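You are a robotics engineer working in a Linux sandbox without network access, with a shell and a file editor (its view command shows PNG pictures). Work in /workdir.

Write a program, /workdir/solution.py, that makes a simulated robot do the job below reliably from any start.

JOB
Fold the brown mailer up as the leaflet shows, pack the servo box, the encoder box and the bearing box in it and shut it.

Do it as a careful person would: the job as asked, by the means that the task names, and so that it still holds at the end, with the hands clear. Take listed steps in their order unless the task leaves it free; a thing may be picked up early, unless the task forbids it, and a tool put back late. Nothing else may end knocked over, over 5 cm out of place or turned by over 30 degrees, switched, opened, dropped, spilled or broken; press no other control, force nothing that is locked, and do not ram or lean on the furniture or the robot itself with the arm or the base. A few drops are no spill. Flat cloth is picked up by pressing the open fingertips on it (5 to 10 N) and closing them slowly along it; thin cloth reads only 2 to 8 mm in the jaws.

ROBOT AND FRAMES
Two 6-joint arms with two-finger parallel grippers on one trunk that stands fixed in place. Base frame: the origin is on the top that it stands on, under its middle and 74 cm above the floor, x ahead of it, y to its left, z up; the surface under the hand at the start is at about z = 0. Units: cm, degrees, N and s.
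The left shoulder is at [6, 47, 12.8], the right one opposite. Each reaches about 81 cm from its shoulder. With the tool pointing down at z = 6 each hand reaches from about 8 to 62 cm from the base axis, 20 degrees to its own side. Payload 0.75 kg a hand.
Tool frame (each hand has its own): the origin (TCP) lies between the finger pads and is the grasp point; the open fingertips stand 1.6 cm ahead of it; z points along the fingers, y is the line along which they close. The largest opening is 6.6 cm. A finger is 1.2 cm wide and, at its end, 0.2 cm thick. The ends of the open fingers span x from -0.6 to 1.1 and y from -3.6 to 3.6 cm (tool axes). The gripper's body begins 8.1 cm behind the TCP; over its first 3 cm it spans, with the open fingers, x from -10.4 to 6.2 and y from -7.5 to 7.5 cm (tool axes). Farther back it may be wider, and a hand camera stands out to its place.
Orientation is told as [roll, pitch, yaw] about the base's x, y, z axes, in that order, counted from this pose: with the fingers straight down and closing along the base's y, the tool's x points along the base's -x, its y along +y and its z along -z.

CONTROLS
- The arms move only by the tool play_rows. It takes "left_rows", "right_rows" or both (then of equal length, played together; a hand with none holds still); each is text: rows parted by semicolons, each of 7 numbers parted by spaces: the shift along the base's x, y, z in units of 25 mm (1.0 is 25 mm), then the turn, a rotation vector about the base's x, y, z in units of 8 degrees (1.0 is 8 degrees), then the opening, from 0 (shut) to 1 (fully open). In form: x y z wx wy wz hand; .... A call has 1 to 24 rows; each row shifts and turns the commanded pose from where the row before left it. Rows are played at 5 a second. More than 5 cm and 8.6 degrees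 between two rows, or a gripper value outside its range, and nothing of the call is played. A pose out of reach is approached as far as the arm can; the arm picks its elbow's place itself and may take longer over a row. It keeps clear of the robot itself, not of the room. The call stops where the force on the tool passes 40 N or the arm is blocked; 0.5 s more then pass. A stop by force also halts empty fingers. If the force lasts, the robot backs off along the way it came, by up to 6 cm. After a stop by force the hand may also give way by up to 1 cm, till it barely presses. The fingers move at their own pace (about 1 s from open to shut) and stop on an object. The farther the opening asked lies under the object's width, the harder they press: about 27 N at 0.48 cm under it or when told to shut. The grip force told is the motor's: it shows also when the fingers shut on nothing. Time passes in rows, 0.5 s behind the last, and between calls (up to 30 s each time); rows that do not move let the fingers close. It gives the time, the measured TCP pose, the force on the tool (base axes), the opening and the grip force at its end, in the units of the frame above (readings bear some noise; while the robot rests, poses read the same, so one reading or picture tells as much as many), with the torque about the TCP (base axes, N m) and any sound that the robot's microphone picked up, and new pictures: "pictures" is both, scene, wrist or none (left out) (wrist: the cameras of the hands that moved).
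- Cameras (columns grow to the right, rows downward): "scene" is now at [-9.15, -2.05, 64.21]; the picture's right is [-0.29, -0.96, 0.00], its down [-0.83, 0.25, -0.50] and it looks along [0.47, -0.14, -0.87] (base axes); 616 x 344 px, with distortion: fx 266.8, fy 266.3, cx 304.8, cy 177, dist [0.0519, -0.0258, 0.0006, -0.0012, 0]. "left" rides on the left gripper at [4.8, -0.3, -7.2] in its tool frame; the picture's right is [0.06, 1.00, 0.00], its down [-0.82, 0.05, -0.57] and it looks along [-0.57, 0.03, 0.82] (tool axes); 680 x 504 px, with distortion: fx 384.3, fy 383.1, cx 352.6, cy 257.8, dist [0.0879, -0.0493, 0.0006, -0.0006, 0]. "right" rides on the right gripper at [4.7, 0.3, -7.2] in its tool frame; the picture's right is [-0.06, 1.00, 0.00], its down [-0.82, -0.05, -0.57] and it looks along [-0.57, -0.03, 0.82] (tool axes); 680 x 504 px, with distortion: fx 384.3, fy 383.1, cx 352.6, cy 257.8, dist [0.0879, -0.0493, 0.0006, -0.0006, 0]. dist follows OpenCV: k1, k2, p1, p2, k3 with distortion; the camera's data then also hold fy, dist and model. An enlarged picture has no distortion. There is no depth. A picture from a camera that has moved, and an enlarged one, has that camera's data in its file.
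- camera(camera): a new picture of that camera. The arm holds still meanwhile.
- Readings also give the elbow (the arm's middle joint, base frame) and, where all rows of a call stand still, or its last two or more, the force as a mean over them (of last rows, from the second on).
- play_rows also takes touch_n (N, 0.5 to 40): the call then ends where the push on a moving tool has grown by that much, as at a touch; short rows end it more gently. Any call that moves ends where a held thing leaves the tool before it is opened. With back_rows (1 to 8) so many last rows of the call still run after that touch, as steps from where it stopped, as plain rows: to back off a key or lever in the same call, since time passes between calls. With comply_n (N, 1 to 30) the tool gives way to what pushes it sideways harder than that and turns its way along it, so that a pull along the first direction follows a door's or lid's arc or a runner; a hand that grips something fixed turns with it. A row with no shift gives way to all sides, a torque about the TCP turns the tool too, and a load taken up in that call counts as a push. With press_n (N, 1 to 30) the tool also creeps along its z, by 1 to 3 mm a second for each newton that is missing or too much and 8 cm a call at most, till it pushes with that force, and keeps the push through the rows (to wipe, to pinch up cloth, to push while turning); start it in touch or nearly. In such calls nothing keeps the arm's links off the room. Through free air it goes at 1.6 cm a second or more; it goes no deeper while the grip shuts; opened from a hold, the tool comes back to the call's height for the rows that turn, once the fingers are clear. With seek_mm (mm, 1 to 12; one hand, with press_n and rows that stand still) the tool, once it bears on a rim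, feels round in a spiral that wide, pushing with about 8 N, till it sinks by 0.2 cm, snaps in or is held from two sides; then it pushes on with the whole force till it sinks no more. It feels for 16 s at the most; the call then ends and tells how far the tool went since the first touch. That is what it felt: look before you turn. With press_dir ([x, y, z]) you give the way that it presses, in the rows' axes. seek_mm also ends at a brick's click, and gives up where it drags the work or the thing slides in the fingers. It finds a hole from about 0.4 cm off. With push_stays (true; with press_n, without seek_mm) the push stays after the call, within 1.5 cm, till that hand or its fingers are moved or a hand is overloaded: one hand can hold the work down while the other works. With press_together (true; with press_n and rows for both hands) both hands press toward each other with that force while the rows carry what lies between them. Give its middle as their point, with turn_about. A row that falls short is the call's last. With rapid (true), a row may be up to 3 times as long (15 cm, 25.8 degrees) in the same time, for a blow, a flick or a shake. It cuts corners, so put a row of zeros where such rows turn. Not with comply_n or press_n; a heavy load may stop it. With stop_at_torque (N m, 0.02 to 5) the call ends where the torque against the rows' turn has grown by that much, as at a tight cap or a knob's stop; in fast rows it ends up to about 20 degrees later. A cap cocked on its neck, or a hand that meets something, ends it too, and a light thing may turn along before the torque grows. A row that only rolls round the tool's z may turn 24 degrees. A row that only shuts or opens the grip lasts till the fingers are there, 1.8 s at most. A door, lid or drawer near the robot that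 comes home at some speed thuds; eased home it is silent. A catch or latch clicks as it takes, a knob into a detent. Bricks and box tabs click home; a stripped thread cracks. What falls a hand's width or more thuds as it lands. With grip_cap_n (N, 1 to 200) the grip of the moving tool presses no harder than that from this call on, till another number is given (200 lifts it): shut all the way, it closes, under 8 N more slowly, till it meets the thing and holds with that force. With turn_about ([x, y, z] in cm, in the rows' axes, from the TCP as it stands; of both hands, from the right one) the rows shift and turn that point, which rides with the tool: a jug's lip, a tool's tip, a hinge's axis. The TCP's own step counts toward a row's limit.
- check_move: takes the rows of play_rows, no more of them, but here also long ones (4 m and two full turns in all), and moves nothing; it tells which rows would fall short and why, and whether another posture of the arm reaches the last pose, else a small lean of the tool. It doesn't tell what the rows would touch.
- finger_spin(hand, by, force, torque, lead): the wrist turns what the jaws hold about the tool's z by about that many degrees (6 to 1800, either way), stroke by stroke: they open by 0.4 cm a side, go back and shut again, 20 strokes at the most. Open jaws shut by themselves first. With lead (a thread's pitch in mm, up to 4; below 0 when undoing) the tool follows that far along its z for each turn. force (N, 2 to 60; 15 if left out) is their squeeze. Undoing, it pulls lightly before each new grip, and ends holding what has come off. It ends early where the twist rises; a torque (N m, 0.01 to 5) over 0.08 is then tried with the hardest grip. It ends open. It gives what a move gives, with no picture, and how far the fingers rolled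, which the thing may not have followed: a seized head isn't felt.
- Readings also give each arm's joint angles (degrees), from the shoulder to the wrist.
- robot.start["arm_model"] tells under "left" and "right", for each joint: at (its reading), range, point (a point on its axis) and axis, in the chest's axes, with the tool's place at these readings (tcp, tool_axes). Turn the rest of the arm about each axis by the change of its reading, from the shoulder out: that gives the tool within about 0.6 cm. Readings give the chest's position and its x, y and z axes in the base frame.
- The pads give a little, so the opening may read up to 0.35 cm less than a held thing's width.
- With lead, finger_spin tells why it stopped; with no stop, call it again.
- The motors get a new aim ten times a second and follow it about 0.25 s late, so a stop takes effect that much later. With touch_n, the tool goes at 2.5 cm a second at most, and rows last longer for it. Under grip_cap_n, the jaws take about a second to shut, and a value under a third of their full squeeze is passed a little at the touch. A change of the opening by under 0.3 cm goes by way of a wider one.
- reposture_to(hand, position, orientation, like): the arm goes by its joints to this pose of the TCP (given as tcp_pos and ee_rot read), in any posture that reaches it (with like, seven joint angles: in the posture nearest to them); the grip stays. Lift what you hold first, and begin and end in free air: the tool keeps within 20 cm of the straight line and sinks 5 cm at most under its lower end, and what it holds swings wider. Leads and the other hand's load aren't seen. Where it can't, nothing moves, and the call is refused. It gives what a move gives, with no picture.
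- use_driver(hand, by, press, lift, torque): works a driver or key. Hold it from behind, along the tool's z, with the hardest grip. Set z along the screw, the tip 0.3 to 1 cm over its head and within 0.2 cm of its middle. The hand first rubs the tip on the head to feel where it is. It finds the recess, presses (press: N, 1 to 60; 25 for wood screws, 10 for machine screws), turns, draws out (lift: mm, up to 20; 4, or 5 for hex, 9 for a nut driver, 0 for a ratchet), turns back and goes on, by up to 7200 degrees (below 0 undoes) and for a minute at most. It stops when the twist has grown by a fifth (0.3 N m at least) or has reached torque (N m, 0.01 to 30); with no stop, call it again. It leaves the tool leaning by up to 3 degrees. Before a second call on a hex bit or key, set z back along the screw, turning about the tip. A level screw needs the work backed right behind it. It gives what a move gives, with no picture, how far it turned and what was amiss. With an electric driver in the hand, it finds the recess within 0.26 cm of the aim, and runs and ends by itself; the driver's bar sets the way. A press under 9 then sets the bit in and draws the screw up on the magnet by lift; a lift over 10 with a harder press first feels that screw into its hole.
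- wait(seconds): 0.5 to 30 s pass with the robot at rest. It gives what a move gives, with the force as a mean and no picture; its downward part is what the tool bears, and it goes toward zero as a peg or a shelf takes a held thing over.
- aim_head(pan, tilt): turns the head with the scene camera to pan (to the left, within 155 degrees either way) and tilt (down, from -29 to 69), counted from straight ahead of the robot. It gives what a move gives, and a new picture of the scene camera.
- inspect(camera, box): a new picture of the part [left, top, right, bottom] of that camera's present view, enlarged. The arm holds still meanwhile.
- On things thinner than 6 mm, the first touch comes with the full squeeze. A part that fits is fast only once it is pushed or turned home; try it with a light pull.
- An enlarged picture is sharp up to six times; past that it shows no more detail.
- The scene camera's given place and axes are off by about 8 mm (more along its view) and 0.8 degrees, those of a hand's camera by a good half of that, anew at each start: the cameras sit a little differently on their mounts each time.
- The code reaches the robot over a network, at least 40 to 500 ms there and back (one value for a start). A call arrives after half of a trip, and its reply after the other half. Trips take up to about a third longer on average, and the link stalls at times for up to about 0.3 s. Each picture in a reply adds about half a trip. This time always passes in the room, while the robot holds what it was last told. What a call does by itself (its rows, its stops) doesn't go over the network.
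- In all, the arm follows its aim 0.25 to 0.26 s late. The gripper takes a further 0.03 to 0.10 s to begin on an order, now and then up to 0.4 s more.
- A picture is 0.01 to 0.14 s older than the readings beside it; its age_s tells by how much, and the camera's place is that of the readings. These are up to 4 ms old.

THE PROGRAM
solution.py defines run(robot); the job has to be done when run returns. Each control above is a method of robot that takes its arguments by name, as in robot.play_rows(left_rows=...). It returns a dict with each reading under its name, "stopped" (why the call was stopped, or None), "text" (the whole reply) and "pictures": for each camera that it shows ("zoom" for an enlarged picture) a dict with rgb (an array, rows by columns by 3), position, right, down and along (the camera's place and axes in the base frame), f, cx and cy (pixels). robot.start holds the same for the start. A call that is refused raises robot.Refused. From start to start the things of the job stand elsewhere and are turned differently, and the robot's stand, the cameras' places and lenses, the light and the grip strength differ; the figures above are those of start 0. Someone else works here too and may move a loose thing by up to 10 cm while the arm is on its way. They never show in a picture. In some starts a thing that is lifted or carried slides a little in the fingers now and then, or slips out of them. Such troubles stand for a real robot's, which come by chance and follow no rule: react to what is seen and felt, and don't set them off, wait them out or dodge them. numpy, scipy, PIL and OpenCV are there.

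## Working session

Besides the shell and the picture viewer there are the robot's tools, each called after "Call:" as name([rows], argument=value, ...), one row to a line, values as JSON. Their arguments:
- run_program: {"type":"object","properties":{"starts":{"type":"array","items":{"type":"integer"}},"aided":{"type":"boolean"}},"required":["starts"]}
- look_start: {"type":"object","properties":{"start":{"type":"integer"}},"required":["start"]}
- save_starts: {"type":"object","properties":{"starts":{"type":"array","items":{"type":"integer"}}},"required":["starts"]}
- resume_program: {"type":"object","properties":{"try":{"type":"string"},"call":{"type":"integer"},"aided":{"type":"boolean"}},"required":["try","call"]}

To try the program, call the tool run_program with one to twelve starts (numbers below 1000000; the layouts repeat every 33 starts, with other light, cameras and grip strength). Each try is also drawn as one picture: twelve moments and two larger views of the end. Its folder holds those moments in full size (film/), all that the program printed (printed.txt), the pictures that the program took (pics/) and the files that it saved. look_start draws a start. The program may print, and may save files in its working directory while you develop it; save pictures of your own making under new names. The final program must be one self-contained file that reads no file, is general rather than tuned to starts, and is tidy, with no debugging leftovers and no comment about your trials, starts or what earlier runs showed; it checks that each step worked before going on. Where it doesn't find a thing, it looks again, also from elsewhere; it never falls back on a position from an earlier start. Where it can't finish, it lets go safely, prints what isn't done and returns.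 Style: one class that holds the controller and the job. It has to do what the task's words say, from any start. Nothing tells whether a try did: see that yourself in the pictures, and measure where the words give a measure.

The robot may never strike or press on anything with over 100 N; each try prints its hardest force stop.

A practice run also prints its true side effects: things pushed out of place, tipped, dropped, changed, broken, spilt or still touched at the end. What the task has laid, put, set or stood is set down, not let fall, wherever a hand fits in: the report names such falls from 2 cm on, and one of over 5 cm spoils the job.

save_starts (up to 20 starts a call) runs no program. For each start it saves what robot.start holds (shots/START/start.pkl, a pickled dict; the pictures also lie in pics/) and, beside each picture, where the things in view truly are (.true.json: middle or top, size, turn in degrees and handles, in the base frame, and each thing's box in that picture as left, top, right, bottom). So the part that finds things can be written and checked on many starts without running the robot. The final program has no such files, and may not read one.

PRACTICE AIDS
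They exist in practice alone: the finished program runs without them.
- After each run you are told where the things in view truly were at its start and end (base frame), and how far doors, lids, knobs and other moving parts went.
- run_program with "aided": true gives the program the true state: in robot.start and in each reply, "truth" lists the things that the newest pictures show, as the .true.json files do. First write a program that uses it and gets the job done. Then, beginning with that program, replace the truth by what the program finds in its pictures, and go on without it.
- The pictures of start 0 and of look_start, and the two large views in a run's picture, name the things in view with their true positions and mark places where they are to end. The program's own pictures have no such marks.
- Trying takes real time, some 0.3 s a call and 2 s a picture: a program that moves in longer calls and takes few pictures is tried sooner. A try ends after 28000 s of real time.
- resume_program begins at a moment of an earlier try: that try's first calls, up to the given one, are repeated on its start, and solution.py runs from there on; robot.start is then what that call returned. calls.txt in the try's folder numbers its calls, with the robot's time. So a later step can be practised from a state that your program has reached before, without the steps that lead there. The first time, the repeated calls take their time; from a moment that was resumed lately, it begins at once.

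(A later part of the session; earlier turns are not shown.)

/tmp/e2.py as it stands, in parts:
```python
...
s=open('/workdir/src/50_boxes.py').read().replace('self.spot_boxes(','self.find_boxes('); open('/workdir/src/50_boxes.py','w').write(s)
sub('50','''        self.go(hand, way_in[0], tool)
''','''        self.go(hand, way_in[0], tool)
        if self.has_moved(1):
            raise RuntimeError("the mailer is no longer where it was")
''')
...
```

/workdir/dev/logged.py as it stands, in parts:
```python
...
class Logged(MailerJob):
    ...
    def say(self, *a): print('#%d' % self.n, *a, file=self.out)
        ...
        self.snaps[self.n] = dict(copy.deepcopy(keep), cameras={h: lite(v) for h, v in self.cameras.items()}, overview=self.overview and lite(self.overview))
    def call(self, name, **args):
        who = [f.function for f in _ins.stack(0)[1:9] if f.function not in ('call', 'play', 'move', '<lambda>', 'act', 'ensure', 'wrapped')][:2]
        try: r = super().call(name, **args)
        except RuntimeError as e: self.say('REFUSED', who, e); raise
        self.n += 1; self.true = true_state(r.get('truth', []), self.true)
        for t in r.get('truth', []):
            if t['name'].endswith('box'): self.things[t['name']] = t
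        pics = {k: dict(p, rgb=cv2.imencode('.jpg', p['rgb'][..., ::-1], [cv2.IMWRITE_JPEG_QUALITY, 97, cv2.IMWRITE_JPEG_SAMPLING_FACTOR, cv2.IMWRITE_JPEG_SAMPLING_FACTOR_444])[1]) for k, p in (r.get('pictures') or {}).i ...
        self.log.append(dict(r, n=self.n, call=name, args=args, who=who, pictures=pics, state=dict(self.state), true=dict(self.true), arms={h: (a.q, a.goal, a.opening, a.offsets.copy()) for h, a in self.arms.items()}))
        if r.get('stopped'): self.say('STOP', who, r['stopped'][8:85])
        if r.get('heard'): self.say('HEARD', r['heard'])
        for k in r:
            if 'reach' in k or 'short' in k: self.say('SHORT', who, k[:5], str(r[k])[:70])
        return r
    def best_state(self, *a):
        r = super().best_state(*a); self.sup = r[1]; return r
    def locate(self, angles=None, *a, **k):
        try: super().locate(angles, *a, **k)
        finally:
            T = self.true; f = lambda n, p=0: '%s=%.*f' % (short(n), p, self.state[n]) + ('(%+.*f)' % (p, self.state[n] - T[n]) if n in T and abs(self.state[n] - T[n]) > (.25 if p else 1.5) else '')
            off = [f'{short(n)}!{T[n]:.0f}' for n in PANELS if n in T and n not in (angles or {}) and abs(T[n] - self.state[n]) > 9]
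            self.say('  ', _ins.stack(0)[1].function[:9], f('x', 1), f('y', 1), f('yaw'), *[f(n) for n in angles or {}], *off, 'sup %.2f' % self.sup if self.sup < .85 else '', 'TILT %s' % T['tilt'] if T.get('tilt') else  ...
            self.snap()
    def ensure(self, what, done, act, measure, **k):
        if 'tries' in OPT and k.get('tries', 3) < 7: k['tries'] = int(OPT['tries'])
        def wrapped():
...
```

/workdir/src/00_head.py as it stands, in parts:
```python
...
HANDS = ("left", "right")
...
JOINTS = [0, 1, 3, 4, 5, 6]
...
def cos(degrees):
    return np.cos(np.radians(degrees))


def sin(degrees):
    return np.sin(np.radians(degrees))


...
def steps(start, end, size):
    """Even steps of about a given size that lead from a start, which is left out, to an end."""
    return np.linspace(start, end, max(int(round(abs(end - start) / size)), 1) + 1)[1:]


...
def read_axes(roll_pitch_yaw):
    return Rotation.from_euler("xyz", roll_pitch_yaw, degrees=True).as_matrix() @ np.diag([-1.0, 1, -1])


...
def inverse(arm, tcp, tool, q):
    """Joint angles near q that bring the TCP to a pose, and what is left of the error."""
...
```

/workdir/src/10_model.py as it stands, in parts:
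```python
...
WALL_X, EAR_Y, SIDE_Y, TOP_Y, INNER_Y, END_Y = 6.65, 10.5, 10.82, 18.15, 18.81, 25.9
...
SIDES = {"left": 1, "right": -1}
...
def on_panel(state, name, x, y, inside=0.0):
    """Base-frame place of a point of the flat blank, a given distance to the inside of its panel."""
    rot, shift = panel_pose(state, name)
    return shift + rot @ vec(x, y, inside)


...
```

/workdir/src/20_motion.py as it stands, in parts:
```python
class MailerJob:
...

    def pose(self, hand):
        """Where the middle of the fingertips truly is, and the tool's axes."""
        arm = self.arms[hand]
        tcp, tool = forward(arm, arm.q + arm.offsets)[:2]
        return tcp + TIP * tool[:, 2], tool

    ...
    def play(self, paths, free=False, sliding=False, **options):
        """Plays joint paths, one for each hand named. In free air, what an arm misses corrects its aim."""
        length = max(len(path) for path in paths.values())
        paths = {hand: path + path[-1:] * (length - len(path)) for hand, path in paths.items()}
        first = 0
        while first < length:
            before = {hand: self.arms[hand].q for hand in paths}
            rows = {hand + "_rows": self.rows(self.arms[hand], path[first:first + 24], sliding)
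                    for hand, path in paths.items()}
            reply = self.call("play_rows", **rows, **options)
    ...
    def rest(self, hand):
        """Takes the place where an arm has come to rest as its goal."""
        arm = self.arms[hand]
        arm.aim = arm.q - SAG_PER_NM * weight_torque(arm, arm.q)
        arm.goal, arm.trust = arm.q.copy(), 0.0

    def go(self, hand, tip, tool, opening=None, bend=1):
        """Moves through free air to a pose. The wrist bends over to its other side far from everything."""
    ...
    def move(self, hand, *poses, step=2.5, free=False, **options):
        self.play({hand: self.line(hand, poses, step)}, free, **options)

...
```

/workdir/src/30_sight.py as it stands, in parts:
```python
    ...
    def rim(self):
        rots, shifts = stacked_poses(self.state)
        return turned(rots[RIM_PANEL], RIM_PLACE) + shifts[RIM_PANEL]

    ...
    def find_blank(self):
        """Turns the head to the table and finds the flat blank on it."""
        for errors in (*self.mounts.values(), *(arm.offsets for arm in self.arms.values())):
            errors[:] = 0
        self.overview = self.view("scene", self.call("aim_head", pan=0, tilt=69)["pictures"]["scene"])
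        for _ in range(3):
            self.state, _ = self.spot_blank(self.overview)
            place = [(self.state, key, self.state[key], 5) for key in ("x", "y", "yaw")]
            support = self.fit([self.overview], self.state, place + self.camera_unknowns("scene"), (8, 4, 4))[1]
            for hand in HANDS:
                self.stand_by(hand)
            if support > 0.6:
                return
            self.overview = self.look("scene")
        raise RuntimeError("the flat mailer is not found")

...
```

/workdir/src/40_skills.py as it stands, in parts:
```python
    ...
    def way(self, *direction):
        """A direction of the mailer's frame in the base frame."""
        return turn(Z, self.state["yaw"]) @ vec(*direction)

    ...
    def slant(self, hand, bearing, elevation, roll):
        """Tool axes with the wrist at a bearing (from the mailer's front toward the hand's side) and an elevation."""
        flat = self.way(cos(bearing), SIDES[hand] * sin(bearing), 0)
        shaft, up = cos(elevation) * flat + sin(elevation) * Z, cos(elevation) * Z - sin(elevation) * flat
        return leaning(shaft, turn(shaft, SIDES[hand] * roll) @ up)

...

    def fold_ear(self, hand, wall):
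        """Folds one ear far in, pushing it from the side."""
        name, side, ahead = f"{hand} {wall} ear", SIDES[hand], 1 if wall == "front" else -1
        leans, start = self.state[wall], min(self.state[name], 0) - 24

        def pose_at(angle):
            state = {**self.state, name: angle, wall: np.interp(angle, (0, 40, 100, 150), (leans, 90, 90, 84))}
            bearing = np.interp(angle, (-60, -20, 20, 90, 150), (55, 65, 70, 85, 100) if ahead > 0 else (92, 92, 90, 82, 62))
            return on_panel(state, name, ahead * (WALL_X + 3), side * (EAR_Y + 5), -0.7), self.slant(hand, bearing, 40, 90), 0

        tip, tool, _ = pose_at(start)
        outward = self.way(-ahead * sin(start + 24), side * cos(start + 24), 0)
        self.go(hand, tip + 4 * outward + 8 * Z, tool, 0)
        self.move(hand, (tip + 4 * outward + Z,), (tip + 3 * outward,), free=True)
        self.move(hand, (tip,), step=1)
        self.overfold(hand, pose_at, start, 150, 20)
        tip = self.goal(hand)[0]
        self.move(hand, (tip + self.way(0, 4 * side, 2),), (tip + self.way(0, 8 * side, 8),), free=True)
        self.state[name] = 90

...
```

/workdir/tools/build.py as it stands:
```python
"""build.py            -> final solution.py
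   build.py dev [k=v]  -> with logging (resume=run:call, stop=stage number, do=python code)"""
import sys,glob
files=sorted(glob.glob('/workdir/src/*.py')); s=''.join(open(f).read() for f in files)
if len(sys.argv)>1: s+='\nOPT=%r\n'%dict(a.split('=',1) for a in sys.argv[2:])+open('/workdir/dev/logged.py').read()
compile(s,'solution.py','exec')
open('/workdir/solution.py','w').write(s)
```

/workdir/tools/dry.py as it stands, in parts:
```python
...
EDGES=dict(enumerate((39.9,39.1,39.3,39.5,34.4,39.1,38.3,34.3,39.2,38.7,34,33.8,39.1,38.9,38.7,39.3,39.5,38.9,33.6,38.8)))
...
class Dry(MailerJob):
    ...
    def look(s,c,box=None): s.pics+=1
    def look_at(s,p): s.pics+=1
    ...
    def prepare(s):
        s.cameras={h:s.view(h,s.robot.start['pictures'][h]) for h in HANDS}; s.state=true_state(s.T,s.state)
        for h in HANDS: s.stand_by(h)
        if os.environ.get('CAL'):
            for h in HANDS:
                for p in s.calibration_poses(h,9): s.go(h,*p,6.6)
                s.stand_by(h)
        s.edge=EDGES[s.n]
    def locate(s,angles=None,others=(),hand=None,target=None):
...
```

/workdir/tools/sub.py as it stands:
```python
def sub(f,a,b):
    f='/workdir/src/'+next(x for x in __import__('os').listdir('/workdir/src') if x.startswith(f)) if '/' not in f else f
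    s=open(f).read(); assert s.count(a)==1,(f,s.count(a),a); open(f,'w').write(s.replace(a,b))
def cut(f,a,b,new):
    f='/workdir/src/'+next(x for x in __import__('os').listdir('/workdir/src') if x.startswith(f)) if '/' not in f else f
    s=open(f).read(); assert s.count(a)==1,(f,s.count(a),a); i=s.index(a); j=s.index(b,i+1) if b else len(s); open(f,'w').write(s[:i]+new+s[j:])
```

```bash
cd /workdir && cat tools/cl.py; python3 tools/cl.py 065_start44 195 214; grep -n "^#20[0-9]" runs/065_start44/trace.txt | cut -c1-260
```

```text
"""cl.py RUN a b : logged calls with tips in the (true) mailer frame, miss from goal, force"""
exec(open('/workdir/tools/lib.py').read())
np.set_printoptions(precision=1,floatmode='fixed')
R=Run(sys.argv[1]); J=R.job(int(sys.argv[2])); last={}
f=lambda v,p=1:' '.join('%.*f'%(p,x) for x in v)
for e in R.log:
    if int(sys.argv[2])<=e['n']<=int(sys.argv[3]):
        T={**e['state'],**e['true']}; out=[]
        for h,(q,g,op,off) in e['arms'].items():
            if h+'_rows' in e['args'] or e['call']=='wait' and h+'_force' in e:
                a=J.arms[h]; a.q,a.goal=q,g; tip=J.pose(h)[0]; Rm=turn(Z,T['yaw'])
                out.append('%s[%s] miss[%s] F[%s] op%.1f'%(h[0],f((tip-vec(T['x'],T['y'],0))@Rm),f((tip-J.goal(h)[0])@Rm),f(np.array(e[h+'_force'])@Rm,0),op))
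        ch=['%s=%.*f'%(k.replace('left ','L').replace('right ','R').replace(' ear','E'),k in'xy',v) for k,v in e['true'].items() if last and abs(v-last.get(k,v))>(.25 if k in 'xy' else 1.5)]
        for k,v in e['true'].items():
            if k not in last or abs(v-last[k])>(.25 if k in 'xy' else 1.5): last[k]=v
        print(e['n'],'/'.join(w[:9] for w in e['who']),e['call'] if e['call']!='play_rows' else e['args'].get('press_n',''),*out,*ch,'STOP' if e.get('stopped') else '',e.get('heard') or '')
195 back_out/drag  r[-4.6 -7.0 5.7] miss[-0.0 -0.1 -0.1] F[-0 0 -9] op0.0  
196 look/look_at inspect  
197 go/press  r[2.2 -16.3 4.5] miss[-0.2 0.1 -0.2] F[11 5 -4] op0.0  
198 press/pin  r[2.3 -16.5 2.3] miss[-0.1 -0.1 0.1] F[2 1 6] op0.0  
199 press/pin  r[2.3 -16.4 1.4] miss[-0.1 -0.0 0.1] F[2 -2 7] op0.0  
200 press/pin 6 r[2.1 -16.7 1.1] miss[-0.1 0.1 -0.3] F[1 1 6] op0.0  
201 press/pin 11.0 r[2.3 -16.6 0.8] miss[0.3 0.5 -0.5] F[-5 -4 29] op0.0  
202 press/pin 16.0 r[2.3 -16.7 0.8] miss[0.5 0.8 -0.5] F[0 11 13] op0.0  
203 look/look_at inspect  
204 go/fold_back  l[14.2 41.8 19.7] miss[0.1 0.1 -0.2] F[12 -4 0] op0.0  
205 go/fold_back reposture_to STOP 
206 go/fold_back  l[-0.5 20.5 1.0] miss[14.1 -1.6 -4.8] F[-3 3 -3] op0.0 STOP 
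207 back_out/let_go  l[-5.3 26.0 5.9] miss[0.1 0.1 -0.5] F[9 -9 -10] op0.0  
208 back_out/let_go 1 r[2.6 -16.5 0.9] miss[0.2 0.1 0.0] F[4 2 2] op0.0  
209 back_out/let_go  r[2.5 -16.6 2.3] miss[-0.1 -0.1 -0.1] F[1 -0 -9] op0.0  
210 back_out/let_go  r[3.1 -22.9 8.7] miss[-0.0 -0.1 -0.1] F[1 3 -10] op0.0  
211 go/stand_by  l[-1.4 58.6 19.3] miss[0.1 0.0 0.1] F[2 -1 -9] op0.0  
212 go/stand_by  l[-5.8 52.7 21.2] miss[-0.0 0.1 0.2] F[2 -2 -8] op0.0  
213 go/stand_by  r[8.8 -30.1 21.0] miss[0.1 0.0 0.0] F[2 -0 -8] op0.0  
214 look/look_at inspect  
27:#203    has_moved x=24.7 y=-11.2(-0.4) yaw=-11  
28:#205 STOP ['go', 'fold_back_wall'] (right hand): the force on the tool passed its limit at 40 N (the readings ar
29:#206 STOP ['go', 'fold_back_wall'] in row 14 (left hand): the force on the tool passed its limit at 40 N (the re
30:#206 SHORT ['go', 'fold_back_wall'] left  row 13 (row 13: joint 4 at its end (1 is at the shoulder); short by 3.
31:#206 TROUBLE stopped in row 14 (left hand): the force on the tool passed its limit at 40 N (the readings are from ['<lambda>', 'fold_back_wall', 'go', 'play']
```

```bash
cd /workdir && python3 tools/cl.py 065_start36 284 304; grep -n "^#2[89][0-9]" runs/065_start36/trace.txt | cut -c1-260
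```

```text
284 press/pin  r[0.8 -4.2 1.0] miss[-0.1 0.1 -0.1] F[2 2 5] op0.0  
285 press/pin 6 r[0.8 -4.6 0.5] miss[0.2 0.0 -0.6] F[10 13 -0] op0.0  
286 press/pin 13.0 r[0.8 -4.6 0.5] miss[0.4 0.5 -0.6] F[6 4 13] op0.0  
287 press/pin 20.0 r[0.9 -4.5 0.5] miss[0.6 0.9 -0.6] F[5 4 23] op0.0  
288 look/look_at inspect  
289 go/peer  l[5.4 20.6 13.7] miss[-0.3 -0.1 -0.1] F[-16 4 -1] op6.6  
290 look/peer camera  
291 look/look_at inspect  
292 go/fold_ear  l[-12.7 16.5 10.4] miss[-0.0 0.2 -0.4] F[3 1 6] op0.0  
293 fold_ear/fold  l[-12.6 15.5 2.7] miss[-0.3 0.1 -0.1] F[-7 8 5] op0.0  
294 fold_ear/fold  l[-10.9 12.8 2.8] miss[-0.1 0.0 -0.1] F[-7 11 3] op0.0 LbackE=-27  
295 overfold/fold_ear  l[-5.0 13.2 3.2] miss[-0.1 4.5 -0.1] F[11 -0 -2] op0.0 x=32.8 y=-3.1 yaw=-12 back=100 Louter=-3 LbackE=25 Lwing=-11 STOP 
296 back_out/let_go  l[-7.1 20.2 8.9] miss[-0.5 -0.1 -0.1] F[12 -4 -4] op0.0 x=33.2 y=-3.6 yaw=-14 back=94 Louter=-0 LbackE=4 Lwing=-4  
297 back_out/let_go 1 r[0.3 -3.9 0.5] miss[-0.2 0.2 -0.1] F[-7 -12 8] op0.0  
298 back_out/let_go  r[0.3 -4.0 1.0] miss[0.0 -0.2 -0.9] F[1 3 -9] op0.0  
299 back_out/let_go  r[1.8 -6.9 10.1] miss[0.0 -0.2 -0.3] F[-0 1 -9] op0.0  
300 go/stand_by  l[-15.9 43.3 21.0] miss[0.2 0.4 0.0] F[1 1 -7] op0.0  
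301 go/stand_by  r[3.9 -38.6 20.8] miss[-0.3 0.0 -0.2] F[10 6 5] op0.0  
302 go/peer  l[-1.1 22.1 13.9] miss[-0.1 -0.1 0.2] F[-17 2 -1] op6.6  
303 look/peer camera  
304 look/look_at inspect  
42:#281    ensure x=31.2(+0.4) y=-2.7(-0.3) yaw=-3  
43:#288    has_moved x=31.3(+0.4) y=-2.5 yaw=-3  
44:#291    measure_e x=31.3(+0.4) y=-2.5(-0.3) yaw=-3 back=86 front=91 LbackE=-28 LfrontE=-36  
45:#295 STOP ['overfold', 'fold_ear'] in row 20 (left hand): the force on the tool passed its limit at 40 N (the re
46:#295 TROUBLE stopped in row 20 (left hand): the force on the tool passed its limit at 40 N (the readings are from ['<lambda>', 'fold', 'fold_ear', 'overfold', 'move']
```

```bash
cd /workdir && cat > /tmp/e3.py <<'EOF'
exec(open('/workdir/tools/sub.py').read())
cut('20','''    def call(self, name, **args):''','''    def pose(self, hand):''','''    def call(self, name, **args):
        """Calls a control and takes in the readings that come back. Any stop ends the holding hand's push."""
        try:
            reply = getattr(self.robot, name)(**args)
        except self.robot.Refused as refusal:
            raise RuntimeError(f"{name} was refused: {refusal}") from refusal
        self.clicks += str(reply.get("heard")).count("click")
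        if "left_tcp_pos" not in reply:
            return reply
        self.reply, trouble = reply, reply["stopped"]
        for hand, arm in self.arms.items():
            q = np.array(reply[hand + "_joint angles"])[JOINTS]
            exact, _ = inverse(arm, np.array(reply[hand + "_tcp_pos"]), read_axes(reply[hand + "_ee_rot"]), q)
            arm.q = exact if np.abs(exact - q).max() < 0.5 else q
            arm.opening = reply[hand + "_opening"]
            if reply["stopped"]:
                self.rest(hand)
                arm.pin = None
            elif arm.pin and hand + "_still pressing with" not in reply:
                arm.pin, trouble = None, f"the {hand} hand has lost its hold on the mailer"
        if trouble and not (name == "play_rows" and "left the tool" in trouble):
            raise RuntimeError(trouble)
        return reply

''')
sub('20','''                for hand in HANDS:
                    self.rest(hand)
                    self.arms[hand].pin = None
                if "left the tool" not in reply["stopped"]:
                    raise RuntimeError(reply["stopped"])
''','')
sub('20','''        """Plays joint paths, one for each hand named. In free air, what an arm misses corrects its aim."""''',
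'''        """Plays joint paths, one for each hand named, and goes on where card has only slid off a finger.

        In free air, what an arm misses corrects its aim.
        """''')
# the logger must record replies that raise
cut('/workdir/dev/logged.py','''        try: r = super().call(name, **args)''','''        self.n += 1;''','''        robot, got, error = self.robot, [], None
        self.robot = SimpleNamespace(Refused=robot.Refused, **{name: lambda **a: (got.append(getattr(robot, name)(**a)), got[0])[1]})
        try: super().call(name, **args)
        except RuntimeError as e: error = e
        finally: self.robot = robot
        if not got: self.say('REFUSED', who, error); raise error
        r = got[0]
''')
sub('/workdir/dev/logged.py','''str(r[k])[:70])
        return r''','''str(r[k])[:70])
        if error: raise error
        return r''')
EOF
python3 /tmp/e3.py
cat > /tmp/ear1.py <<'EOF'
def ear(d, hand, wall, heights, chunks):
    name, side, ahead = f"{hand} {wall} ear", SIDES[hand], 1 if wall == "front" else -1
    leans, start = d.state[wall], min(d.state[name], 0) - 24
    def pose_at(angle):
        state = {**d.state, name: angle, wall: np.interp(angle, (0, 40, 100, 150), (leans, 90, 90, 84))}
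        bearing = np.interp(angle, (-60, -20, 20, 90, 150), (55, 65, 70, 85, 100) if ahead > 0 else (92, 92, 90, 82, 62))
        return on_panel(state, name, ahead * (WALL_X + np.interp(angle, *heights)), side * (EAR_Y + 5), -0.7), d.slant(hand, bearing, 40, 90), 0
    tip, tool, _ = pose_at(start)
    outward = d.way(-ahead * sin(start + 24), side * cos(start + 24), 0)
    d.go(hand, tip + 4 * outward + 8 * Z, tool, 0)
    d.move(hand, (tip + 4 * outward + Z,), (tip + 3 * outward,), free=True)
    d.move(hand, (tip,), step=1)
    A = list(steps(start, 146, 7))
    for a, b in zip(chunks, chunks[1:]):
        d.move(hand, *map(pose_at, A[a:b]), step=1)
        T = d.true; print('asked %.0f ear %.0f back %.0f outer %.1f wing %.0f x %.1f yaw %.0f' % (A[a:b][-1], T[name], T[wall], T['left outer'], T['left wing'], T['x'], T['yaw']), np.round(d.reply[hand + '_force']))
        if b in (11, 15): d.look('left'); d.look_at(d.rim())
ear(d, 'left', 'back', ((20, 70), (3, 3)), [0, 5, 7, 9, 11, 13, 15, 17, 19])
EOF
python3 tools/build.py dev resume=065_start36:291 do=/tmp/ear1.py
```

```text
(no output)
```

Call:
resume_program(try="065_start36", call=291, aided=true)

```text
start 36: the program ran to its end; ended at 625 s after 15 calls; force stops 0; side effects: spares is still touched; spares right back ear is still touched; picture: runs/066_start36/film.png
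truly, at the start (base frame, cm): brown mailer middle [26.9, -11.2, 0.2], turned 112.0 degrees; servo box middle [20.1, -45.0, 0.9], turned -133.0 degrees; brown mailer inside top [26.5, -11.3, 0.3], turned 112.0 degrees; encoder box middle [22.8, 25.1, 0.8], turned -129.0 degrees; bearing box middle [10.3, 32.3, 0.8], turned -127.0 degrees; brown mailer right front ear middle [31.3, 5.1, 0.2], turned to -0.0 degrees (shut 90.0, open 0.0); brown mailer left outer wall middle [32.2, -24.6, 0.2], turned to 0.0 degrees (shut 90.0, open 0.0); brown mailer front wall middle [36.4, -7.4, 0.2], turned to 0.0 degrees (shut 90.0, open 0.0); brown mailer left front ear middle [41.3, -20.0, 0.2], turned to -0.0 degrees (shut 90.0, open 0.0); brown mailer left wall top middle [33.7, -28.4, 0.2], turned to 0.0 degrees (shut 90.0, open 0.0); brown mailer back wall middle [17.3, -15.0, 0.2], turned to -0.0 degrees (shut 90.0, open 0.0); brown mailer right wall top middle [20.0, 6.0, 0.2], turned to 0.0 degrees (shut 90.0, open 0.0); brown mailer right outer wall middle [21.5, 2.3, 0.2], turned to -0.0 degrees (shut 90.0, open 0.0); brown mailer left back ear middle [22.4, -27.5, 0.2], turned to 0.0 degrees (shut 90.0, open 0.0); brown mailer right inner wall middle [18.6, 9.7, 0.2], turned to 0.0 degrees (shut 90.0, open 0.0); brown mailer left inner wall middle [35.1, -32.0, 0.2], turned to 0.0 degrees (shut 90.0, open 0.0)
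truly, at the end (base frame, cm): brown mailer middle [31.0, -2.2, 0.2], turned 87.0 degrees; servo box middle [28.0, -51.9, 0.9], turned 180.0 degrees; brown mailer inside top [30.6, -2.2, 0.3], turned 87.0 degrees; encoder box middle [27.6, 52.0, 0.8], turned -179.0 degrees; bearing box middle [27.6, 42.4, 0.8], turned -179.0 degrees; brown mailer right back ear middle [28.0, 8.9, 3.6], turned to 80.5 degrees (shut 90.0, open 0.0); brown mailer right outer wall middle [31.7, 12.3, 0.2], turned to -0.0 degrees (shut 90.0, open 0.0); brown mailer right wall top middle [31.9, 16.2, 0.2], turned to 0.9 degrees (shut 90.0, open 0.0); brown mailer front wall middle [37.6, -2.6, 3.8], turned to 90.0 degrees (shut 90.0, open 0.0); brown mailer back wall middle [24.4, -1.9, 3.8], turned to 92.0 degrees (shut 90.0, open 0.0); brown mailer left outer wall middle [30.2, -16.7, 0.2], turned to 0.0 degrees (shut 90.0, open 0.0); brown mailer right front ear middle [40.1, 10.2, 3.7], turned to -37.0 degrees (shut 90.0, open 0.0); brown mailer right inner wall middle [32.1, 20.2, 0.3], turned to 0.9 degrees (shut 90.0, open 0.0); brown mailer right lid wing middle [25.5, 10.5, 14.0], turned to 0.1 degrees (shut 90.0, open 0.0); brown mailer left front ear middle [38.7, -15.5, 3.7], turned to -37.0 degrees (shut 90.0, open 0.0); brown mailer left back ear middle [22.0, -14.7, 3.7], turned to -36.6 degrees (shut 90.0, open 0.0)
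truly, parts that move: brown mailer right front ear turns from 90 (shut) to 0 (open) degrees: -0 at the start, -66.1 to 0.8 on the way, -37 at the end; brown mailer left outer wall turns from 90 (shut) to 0 (open) degrees: 0 at the start, -0.1 to 3.2 on the way, 0 at the end; brown mailer front wall turns from 90 (shut) to 0 (open) degrees: 0 at the start, -1.8 to 158.7 on the way, 90 at the end; brown mailer left front ear turns from 90 (shut) to 0 (open) degrees: -0 at the start, -66.1 to 1.3 on the way, -37 at the end; brown mailer left wall top turns from 90 (shut) to 0 (open) degrees: 0 at the start, 0 to 1.4 on the way, 0.8 at the end; brown mailer back wall turns from 90 (shut) to 0 (open) degrees: -0 at the start, -1.4 to 158.4 on the way, 92 at the end; brown mailer right wall top turns from 90 (shut) to 0 (open) degrees: 0 at the start, 0 to 1.7 on the way, 0.9 at the end; brown mailer right outer wall turns from 90 (shut) to 0 (open) degrees: -0 at the start, -1 to 1.8 on the way, -0 at the end
asked -17 ear -6 back 88 outer 0.0 wing 0 x 30.9 yaw -3 [-10.   7.   4.]
asked -3 ear 2 back 90 outer 0.0 wing 0 x 30.9 yaw -3 [-10.   6.   3.]
asked 11 ear 11 back 92 outer 0.0 wing 0 x 30.9 yaw -3 [-11.   6.   3.]
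asked 26 ear 22 back 93 outer 0.0 wing 0 x 30.9 yaw -3 [-11.   5.   2.]
asked 40 ear 34 back 93 outer -0.0 wing 0 x 31.0 yaw -3 [-13.   7.   3.]
asked 54 ear 50 back 92 outer -0.0 wing 0 x 31.0 yaw -3 [-13.   7.   3.]
asked 68 ear 65 back 92 outer -0.0 wing 0 x 31.0 yaw -3 [-12.   8.   2.]
asked 82 ear 80 back 92 outer -0.0 wing 0 x 31.0 yaw -3 [-11.   9.   2.]
```

```bash
cd /workdir && sed -i "s/^ear(d, 'left'.*/ear(d, 'left', 'back', ((20, 70), (3, 3)), [0, 15, 19])/; s/if b in (11, 15)/if b in (15,)/" /tmp/ear1.py && python3 tools/build.py dev resume=065_start36:291 do=/tmp/ear1.py
```

```text
(no output)
```

Call:
resume_program(try="065_start36", call=291, aided=true)

```text
start 36: the program crashed; ended at 620 s after 7 calls; force stops 1, the hardest at 40 N; side effects: spares right dust is still touched; spares right back ear is still touched; picture: runs/067_start36/film.png
truly, at the start (base frame, cm): brown mailer middle [26.9, -11.2, 0.2], turned 112.0 degrees; servo box middle [20.1, -45.0, 0.9], turned -133.0 degrees; brown mailer inside top [26.5, -11.3, 0.3], turned 112.0 degrees; encoder box middle [22.8, 25.1, 0.8], turned -129.0 degrees; bearing box middle [10.3, 32.3, 0.8], turned -127.0 degrees; brown mailer right front ear middle [31.3, 5.1, 0.2], turned to -0.0 degrees (shut 90.0, open 0.0); brown mailer left outer wall middle [32.2, -24.6, 0.2], turned to 0.0 degrees (shut 90.0, open 0.0); brown mailer front wall middle [36.4, -7.4, 0.2], turned to 0.0 degrees (shut 90.0, open 0.0); brown mailer left front ear middle [41.3, -20.0, 0.2], turned to -0.0 degrees (shut 90.0, open 0.0); brown mailer left wall top middle [33.7, -28.4, 0.2], turned to 0.0 degrees (shut 90.0, open 0.0); brown mailer back wall middle [17.3, -15.0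, 0.2], turned to -0.0 degrees (shut 90.0, open 0.0); brown mailer right wall top middle [20.0, 6.0, 0.2], turned to 0.0 degrees (shut 90.0, open 0.0); brown mailer right outer wall middle [21.5, 2.3, 0.2], turned to -0.0 degrees (shut 90.0, open 0.0); brown mailer left back ear middle [22.4, -27.5, 0.2], turned to 0.0 degrees (shut 90.0, open 0.0); brown mailer right inner wall middle [18.6, 9.7, 0.2], turned to 0.0 degrees (shut 90.0, open 0.0); brown mailer left inner wall middle [35.1, -32.0, 0.2], turned to 0.0 degrees (shut 90.0, open 0.0)
truly, at the end (base frame, cm): brown mailer middle [32.8, -3.0, 0.3], turned 78.0 degrees; servo box middle [28.0, -51.9, 0.9], turned 180.0 degrees; brown mailer inside top [32.4, -2.9, 0.5], turned 78.0 degrees; encoder box middle [27.6, 52.0, 0.8], turned -179.0 degrees; bearing box middle [27.6, 42.4, 0.8], turned -179.0 degrees; brown mailer right back ear middle [31.0, 10.9, 3.7], turned to 25.4 degrees (shut 90.0, open 0.0); brown mailer right outer wall middle [35.9, 11.1, 0.3], turned to -3.2 degrees (shut 90.0, open 0.0); brown mailer front wall middle [39.3, -4.5, 3.9], turned to 90.0 degrees (shut 90.0, open 0.0); brown mailer right wall top middle [36.7, 15.0, 0.2], turned to 2.2 degrees (shut 90.0, open 0.0); brown mailer back wall middle [26.9, -1.8, 3.9], turned to 100.2 degrees (shut 90.0, open 0.0); brown mailer left outer wall middle [29.8, -17.2, 0.2], turned to 1.1 degrees (shut 90.0, open 0.0); brown mailer right lid wing middle [30.8, 9.9, 14.2], turned to -12.0 degrees (shut 90.0, open 0.0); brown mailer right inner wall middle [37.6, 18.9, 0.2], turned to 1.2 degrees (shut 90.0, open 0.0); brown mailer left front ear middle [38.4, -17.5, 3.6], turned to -37.0 degrees (shut 90.0, open 0.0); brown mailer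 left back ear middle [22.5, -14.0, 3.9], turned to -36.6 degrees (shut 90.0, open 0.0); brown mailer left wall top middle [28.9, -21.1, 0.2], turned to 0.8 degrees (shut 90.0, open 0.0)
truly, parts that move: brown mailer right front ear turns from 90 (shut) to 0 (open) degrees: -0 at the start, -37 to -0 on the way, -37 at the end; brown mailer left outer wall turns from 90 (shut) to 0 (open) degrees: 0 at the start, 0 to 1.2 on the way, 1.1 at the end; brown mailer front wall turns from 90 (shut) to 0 (open) degrees: 0 at the start, 0 to 90 on the way, 90 at the end; brown mailer left front ear turns from 90 (shut) to 0 (open) degrees: -0 at the start, -37 to -0 on the way, -37 at the end; brown mailer left wall top turns from 90 (shut) to 0 (open) degrees: 0 at the start, 0 to 0.8 on the way, 0.8 at the end; brown mailer back wall turns from 90 (shut) to 0 (open) degrees: -0 at the start, -0 to 100.4 on the way, 100.2 at the end; brown mailer right wall top turns from 90 (shut) to 0 (open) degrees: 0 at the start, 0 to 2.2 on the way, 2.2 at the end; brown mailer right outer wall turns from 90 (shut) to 0 (open) degrees: -0 at the start, -3.3 to -0 on the way, -3.2 at the end
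asked 54 ear 25 back 97 outer -1.4 wing -1 x 31.8 yaw -7 [-16.  13.   4.]
Traceback (most recent call last):
  File "solution.py", line 1755, in run
    if 'do' in OPT: exec(open(OPT['do']).read(), dict(globals(), d=d))
                    ~~~~^^^^^^^^^^^^^^^^^^^^^^^^^^^^^^^^^^^^^^^^^^^^^^
  File "<string>", line 18, in <module>
  File "<string>", line 15, in ear
  File "solution.py", line 564, in move
    self.play({hand: self.line(hand, poses, step)}, free, **options)
    ~~~~~~~~~^^^^^^^^^^^^^^^^^^^^^^^^^^^^^^^^^^^^^^^^^^^^^^^^^^^^^^^
  File "solution.py", line 523, in play
    reply = self.call("play_rows", **rows, **options)
  File "solution.py", line 1722, in call
    if error: raise error
              ^^^^^^^^^^^
  File "solution.py", line 1708, in call
    try: super().call(name, **args)
         ~~~~~~~~~~~~^^^^^^^^^^^^^^
  File "solution.py", line 378, in call
    raise RuntimeError(trouble)
RuntimeError: stopped in row 4 (left hand): the force on the tool passed its limit at 40 N (the readings are from after the stop); the commanded pose is now the measured one
```

```bash
cd /workdir && sed -i "s/^ear(d, 'left'.*/ear(d, 'left', 'back', ((0, 70), (1.6, 3)), [0, 11, 19])/; s/if b in (15,)/if b in ()/" /tmp/ear1.py && sed -i "s/\[0, 11, 19\]/[0, 15, 19]/" /tmp/ear1.py && python3 tools/build.py dev resume=065_start36:291 do=/tmp/ear1.py
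```

```text
(no output)
```

Call:
resume_program(try="065_start36", call=291, aided=true)

```text
start 36: the program ran to its end; ended at 621 s after 5 calls; force stops 0; side effects: spares is still touched; spares right back ear is still touched; picture: runs/068_start36/film.png
truly, at the start (base frame, cm): brown mailer middle [26.9, -11.2, 0.2], turned 112.0 degrees; servo box middle [20.1, -45.0, 0.9], turned -133.0 degrees; brown mailer inside top [26.5, -11.3, 0.3], turned 112.0 degrees; encoder box middle [22.8, 25.1, 0.8], turned -129.0 degrees; bearing box middle [10.3, 32.3, 0.8], turned -127.0 degrees; brown mailer right front ear middle [31.3, 5.1, 0.2], turned to -0.0 degrees (shut 90.0, open 0.0); brown mailer left outer wall middle [32.2, -24.6, 0.2], turned to 0.0 degrees (shut 90.0, open 0.0); brown mailer front wall middle [36.4, -7.4, 0.2], turned to 0.0 degrees (shut 90.0, open 0.0); brown mailer left front ear middle [41.3, -20.0, 0.2], turned to -0.0 degrees (shut 90.0, open 0.0); brown mailer left wall top middle [33.7, -28.4, 0.2], turned to 0.0 degrees (shut 90.0, open 0.0); brown mailer back wall middle [17.3, -15.0, 0.2], turned to -0.0 degrees (shut 90.0, open 0.0); brown mailer right wall top middle [20.0, 6.0, 0.2], turned to 0.0 degrees (shut 90.0, open 0.0); brown mailer right outer wall middle [21.5, 2.3, 0.2], turned to -0.0 degrees (shut 90.0, open 0.0); brown mailer left back ear middle [22.4, -27.5, 0.2], turned to 0.0 degrees (shut 90.0, open 0.0); brown mailer right inner wall middle [18.6, 9.7, 0.2], turned to 0.0 degrees (shut 90.0, open 0.0); brown mailer left inner wall middle [35.1, -32.0, 0.2], turned to 0.0 degrees (shut 90.0, open 0.0)
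truly, at the end (base frame, cm): brown mailer middle [30.9, -2.2, 0.2], turned 87.0 degrees; servo box middle [28.0, -51.9, 0.9], turned 180.0 degrees; brown mailer inside top [30.5, -2.2, 0.3], turned 87.0 degrees; encoder box middle [27.6, 52.0, 0.8], turned -179.0 degrees; bearing box middle [27.6, 42.4, 0.8], turned -179.0 degrees; brown mailer right back ear middle [27.9, 8.9, 3.6], turned to 80.3 degrees (shut 90.0, open 0.0); brown mailer right outer wall middle [31.7, 12.3, 0.2], turned to -0.0 degrees (shut 90.0, open 0.0); brown mailer right wall top middle [31.9, 16.2, 0.2], turned to 0.9 degrees (shut 90.0, open 0.0); brown mailer front wall middle [37.6, -2.6, 3.8], turned to 90.0 degrees (shut 90.0, open 0.0); brown mailer back wall middle [24.4, -1.9, 3.8], turned to 92.0 degrees (shut 90.0, open 0.0); brown mailer left outer wall middle [30.2, -16.7, 0.2], turned to 0.1 degrees (shut 90.0, open 0.0); brown mailer right front ear middle [40.0, 10.2, 3.7], turned to -37.0 degrees (shut 90.0, open 0.0); brown mailer right inner wall middle [32.1, 20.2, 0.3], turned to 0.9 degrees (shut 90.0, open 0.0); brown mailer right lid wing middle [25.4, 10.5, 14.0], turned to 0.1 degrees (shut 90.0, open 0.0); brown mailer left front ear middle [38.7, -15.5, 3.7], turned to -37.0 degrees (shut 90.0, open 0.0); brown mailer left back ear middle [22.0, -14.7, 3.7], turned to -36.6 degrees (shut 90.0, open 0.0)
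truly, parts that move: brown mailer right front ear turns from 90 (shut) to 0 (open) degrees: -0 at the start, -37 to -0 on the way, -37 at the end; brown mailer left outer wall turns from 90 (shut) to 0 (open) degrees: 0 at the start, 0 to 0.1 on the way, 0.1 at the end; brown mailer front wall turns from 90 (shut) to 0 (open) degrees: 0 at the start, 0 to 90 on the way, 90 at the end; brown mailer left front ear turns from 90 (shut) to 0 (open) degrees: -0 at the start, -37 to -0 on the way, -37 at the end; brown mailer left wall top turns from 90 (shut) to 0 (open) degrees: 0 at the start, 0 to 0.8 on the way, 0.8 at the end; brown mailer back wall turns from 90 (shut) to 0 (open) degrees: -0 at the start, -0 to 92.5 on the way, 92 at the end; brown mailer right wall top turns from 90 (shut) to 0 (open) degrees: 0 at the start, 0 to 1 on the way, 0.9 at the end; brown mailer right outer wall turns from 90 (shut) to 0 (open) degrees: -0 at the start, -0 to -0 on the way, -0 at the end
asked 54 ear 51 back 92 outer 0.0 wing 0 x 30.9 yaw -3 [-12.   8.   3.]
asked 82 ear 80 back 92 outer -0.0 wing 0 x 30.9 yaw -3 [-11.   8.   4.]
```

```bash
cd /workdir && cat > /tmp/e4.py <<'EOF'
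exec(open('/workdir/tools/sub.py').read())
cut('40','''    def fold_ear(self, hand, wall):''','''        tip, tool, _ = pose_at(start)
        outward''','''    def fold_ear(self, hand, wall):
        """Folds one ear far in. It is pushed low at first, or its wall would lean and wedge it on the side panel."""
        name, side, ahead = f"{hand} {wall} ear", SIDES[hand], 1 if wall == "front" else -1
        leans, start = self.state[wall], min(self.state[name], 0) - 24
        bearings = (55, 65, 70, 85, 100) if wall == "front" else (92, 92, 90, 82, 62)

        def pose_at(angle):
            state = {**self.state, name: angle, wall: np.interp(angle, (0, 40, 100, 150), (leans, 90, 90, 84))}
            height = np.interp(angle, (0, 70), (1.6, 3))
            tool = self.slant(hand, np.interp(angle, (-60, -20, 20, 90, 150), bearings), 40, 90)
            return on_panel(state, name, ahead * (WALL_X + height), side * (EAR_Y + 5), -0.7), tool, 0

''')
sub('/workdir/tools/dry.py','s.edge=EDGES[s.n]','s.edge=float(os.environ.get("EDGE") or EDGES[s.n])')
EOF
python3 /tmp/e4.py
for e in 31 36.5 42 44; do echo "edge $e"; EDGE=$e python3 tools/dry.py 1 2>&1 | cut -c1-160 | tail -12; done
```

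```text
edge 31
   1 left ['lift_back_wall', 'w'] mast 3.5 [ 77.  26. 113. -35. -20. -64.]
   1 left ['go', 'fold_back_wall'] folded 164 [ 58.  13. 164. -30. -76. -10.]
   1 left ['fold_back_wall', 'w'] folded 167 [ 49.   5. 167. -32. -75. -17.]
   1 left ['go', 'press'] folded 164 [ 25. -10. 115.   0. -35.   0.]
   1 left ['stow', 'w'] reach 57 [63. 40. 56. 17. 87. 61.]
The mailer is folded, packed and shut.
1 calls 421 pics 80 15s
edge 36.5
   1 left ['fold_back_wall', 'w'] folded 162 [ 60.   7. 162. -18. -71. -18.]
   1 left ['stow', 'w'] reach 57 [63. 40. 56. 17. 87. 61.]
The mailer is folded, packed and shut.
1 calls 428 pics 82 16s
edge 42
   1 right ['go', 'fold_front_wall'] reach 57 [ 24.  52.  53.  57.  91. -83.]
   1 right ['shift', 'w'] reach 57 [ 40.  38.  53.  18.  76. -56.]
   1 left ['go', 'press'] reach 57 [50. 39. 49.  9. 88. 83.]
   1 left ['press', 'pin'] reach 57 [50. 42. 64. 10. 71. 80.]
   1 right ['go', 'press'] reach 57 [50. 39. 49.  9. 88. 83.]
   1 right ['press', 'pin'] reach 57 [50. 42. 64. 10. 71. 80.]
   1 left ['stow', 'w'] reach 57 [63. 40. 56. 17. 87. 61.]
The mailer is folded, packed and shut.
1 calls 430 pics 82 19s
edge 44
   1 left ['go', 'press'] reach 59 [49. 47. 34.  9. 95. 83.]
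   1 left ['press', 'pin'] reach 59 [49. 47. 53. 10. 76. 80.]
   1 right ['go', 'roll_side'] reach 58 [  3.  57.  46.  52. 118. -32.]
   1 right ['roll_side', 'w'] reach 58 [  4.  66.  49.  48. 110. -42.]
   1 right ['go', 'press'] reach 59 [49. 47. 34.  9. 95. 83.]
   1 right ['press', 'pin'] reach 59 [49. 47. 53. 10. 76. 80.]
   1 left ['go', 'roll_side'] reach 58 [  3.  57.  46.  52. 118. -32.]
   1 left ['roll_side', 'w'] reach 58 [  4.  66.  49.  48. 110. -42.]
   1 right ['go', 'shift'] reach 58 [ 43.  42.  46.  16.  76. -46.]
   1 left ['stow', 'w'] reach 57 [63. 40. 56. 17. 87. 61.]
The mailer is folded, packed and shut.
1 calls 431 pics 82 17s
```

```bash
cd /workdir && awk 'length>120{print FILENAME":"FNR": "length": "$0}' src/*.py; python3 tools/build.py; python3 -m pyflakes solution.py 2>&1 | head; python3 - <<'EOF'
import ast,re
s=open('/workdir/solution.py').read(); t=ast.parse(s)
names=[n.name for n in ast.walk(t) if isinstance(n,ast.FunctionDef)]+[x.id for n in t.body if isinstance(n,ast.Assign) for tg in n.targets for x in ast.walk(tg) if isinstance(x,ast.Name)]
print([n for n in names if len(re.findall(r'\b%s\b'%n,s))<2])
print([n.name for n in ast.walk(t) if isinstance(n,ast.FunctionDef) and not ast.get_docstring(n) and n.col_offset<=4])
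EOF
```

```text
src/20_motion.py:98: 124:             q, error = inverse(arm, tip - TIP * tool[:, 2], tool, arm.at * vec(1, 1, 1, 0, 1, 0) + vec(0, 0, 0, roll, 0, 0))
src/20_motion.py:161: 125:             ways.append([start, *(np.clip(start + (end - start) * share + detour, low, high) for share in set(shares)), end])
src/30_sight.py:12: 123:         lens = np.array([[picture["f"], 0, picture["cx"]], [0, picture.get("fy", picture["f"]), picture["cy"]], [0, 0, 1]])
src/30_sight.py:13: 123:         rgb = picture["rgb"] if picture.get("dist") is None else cv2.undistort(picture["rgb"], lens, vec(*picture["dist"]))
src/30_sight.py:16: 122:                                eye=eye, axes=axes, joints={hand: (arm.q, arm.opening) for hand, arm in self.arms.items()})
src/30_sight.py:148: 121:         guesses = [dict(x=middle[0] + 4 * cos(yaw), y=middle[1] + 4 * sin(yaw), yaw=yaw) for yaw in range(-180, 180, 15)]
src/40_skills.py:83: 125:         """Holds the mailer down at a spot with one hand. A tightly folded arm is nearer its force limit and presses less."""
src/40_skills.py:149: 125:         self.ensure("move the mailer", lambda: self.stands_at(x, y, yaw, within), lambda: self.shift(x, y, yaw), self.locate)
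src/40_skills.py:244: 127:         self.move("left", (tip + self.way(-2.5, 3, 0),), (tip + self.way(-4, 10, 0),), (tip + self.way(-3, 16, 3),), free=True)
src/40_skills.py:276: 121:         self.ensure("lift the back wall", lambda: self.state["back"] > 35, self.lift_back_wall, lambda: measure_back(55))
src/40_skills.py:316: 121:         self.locate({**{wall: (self.state[wall], 10) for wall in WALLS}, **{ear: (self.state[ear], 20) for ear in ears}},
src/40_skills.py:317: 131:                     [{ear: angle} for ear in ears for angle in (-75, -40, -10, 30, 60, 90)], hand, self.at(0, 10 * SIDES[hand], 3))
src/40_skills.py:330: 121:             self.ensure(f"fold the {hand} ears in", lambda: all(self.state[f"{hand} {wall} ear"] > 65 for wall in WALLS),
src/40_skills.py:379: 123:             self.move(hand, *(self.side_pose(hand, a) for a in steps(raised - 15 if raised >= 30 else 0, 80, 5)), step=1.2)
src/40_skills.py:494: 127:                         lambda: self.locate({name: (93, 15), "lid": (0, 3)}, [{name: angle} for angle in (0, 40, 70, 85, 105)],
src/40_skills.py:517: 126:         """With the left hand behind the mailer, the right one bends the tuck in, leads it inside and presses the lid home."""
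src/40_skills.py:550: 126:             guesses = [dict(lid=lid, tuck=tuck) for lid, tuck in ((0, 62), (20, 65), (38, 68), (56, 55), (70, 102), (80, 97))]
src/40_skills.py:553: 122:         self.ensure("shut the lid", lambda: self.state["lid"] > 85.5 and self.state["tuck"] > 80, self.lower_lid, measure)
src/50_boxes.py:140: 128:         way_in = [self.at(5.5, 18 * SIDES[hand], 11), self.at(5.5, 6 * SIDES[hand], 10), tip + self.way(1.5, 0, 9), tip + 7 * Z]
src/50_boxes.py:163: 122:                 self.note_packed(self.peer("left", self.at(0, 0, 0), [self.way(0.45, 0.3, 1), self.way(0.4, 0.5, 1)], 24))
src/50_boxes.py:169: 129:             self.ensure(f"pack the {name}", lambda: name in self.packed, lambda: self.stow(name), lambda: measure(name), tries=4)
python3.13: No module named pyflakes
['__init__']
['vec', 'unit', 'cos', 'sin', 'skew', 'from_rotvec', 'to_rotvec', 'read_axes', 'panel_poses', 'stacked_poses', 'dot', 'turned', 'sample', 'run', 'mirrored', 'across', '__init__', 'describe_arm', 'move', 'project', 'rim', 'stands_at', 'carry', 'pin_floor', 'fold_wing', 'fold_tuck', 'find_boxes', 'prepare', 'run']
```

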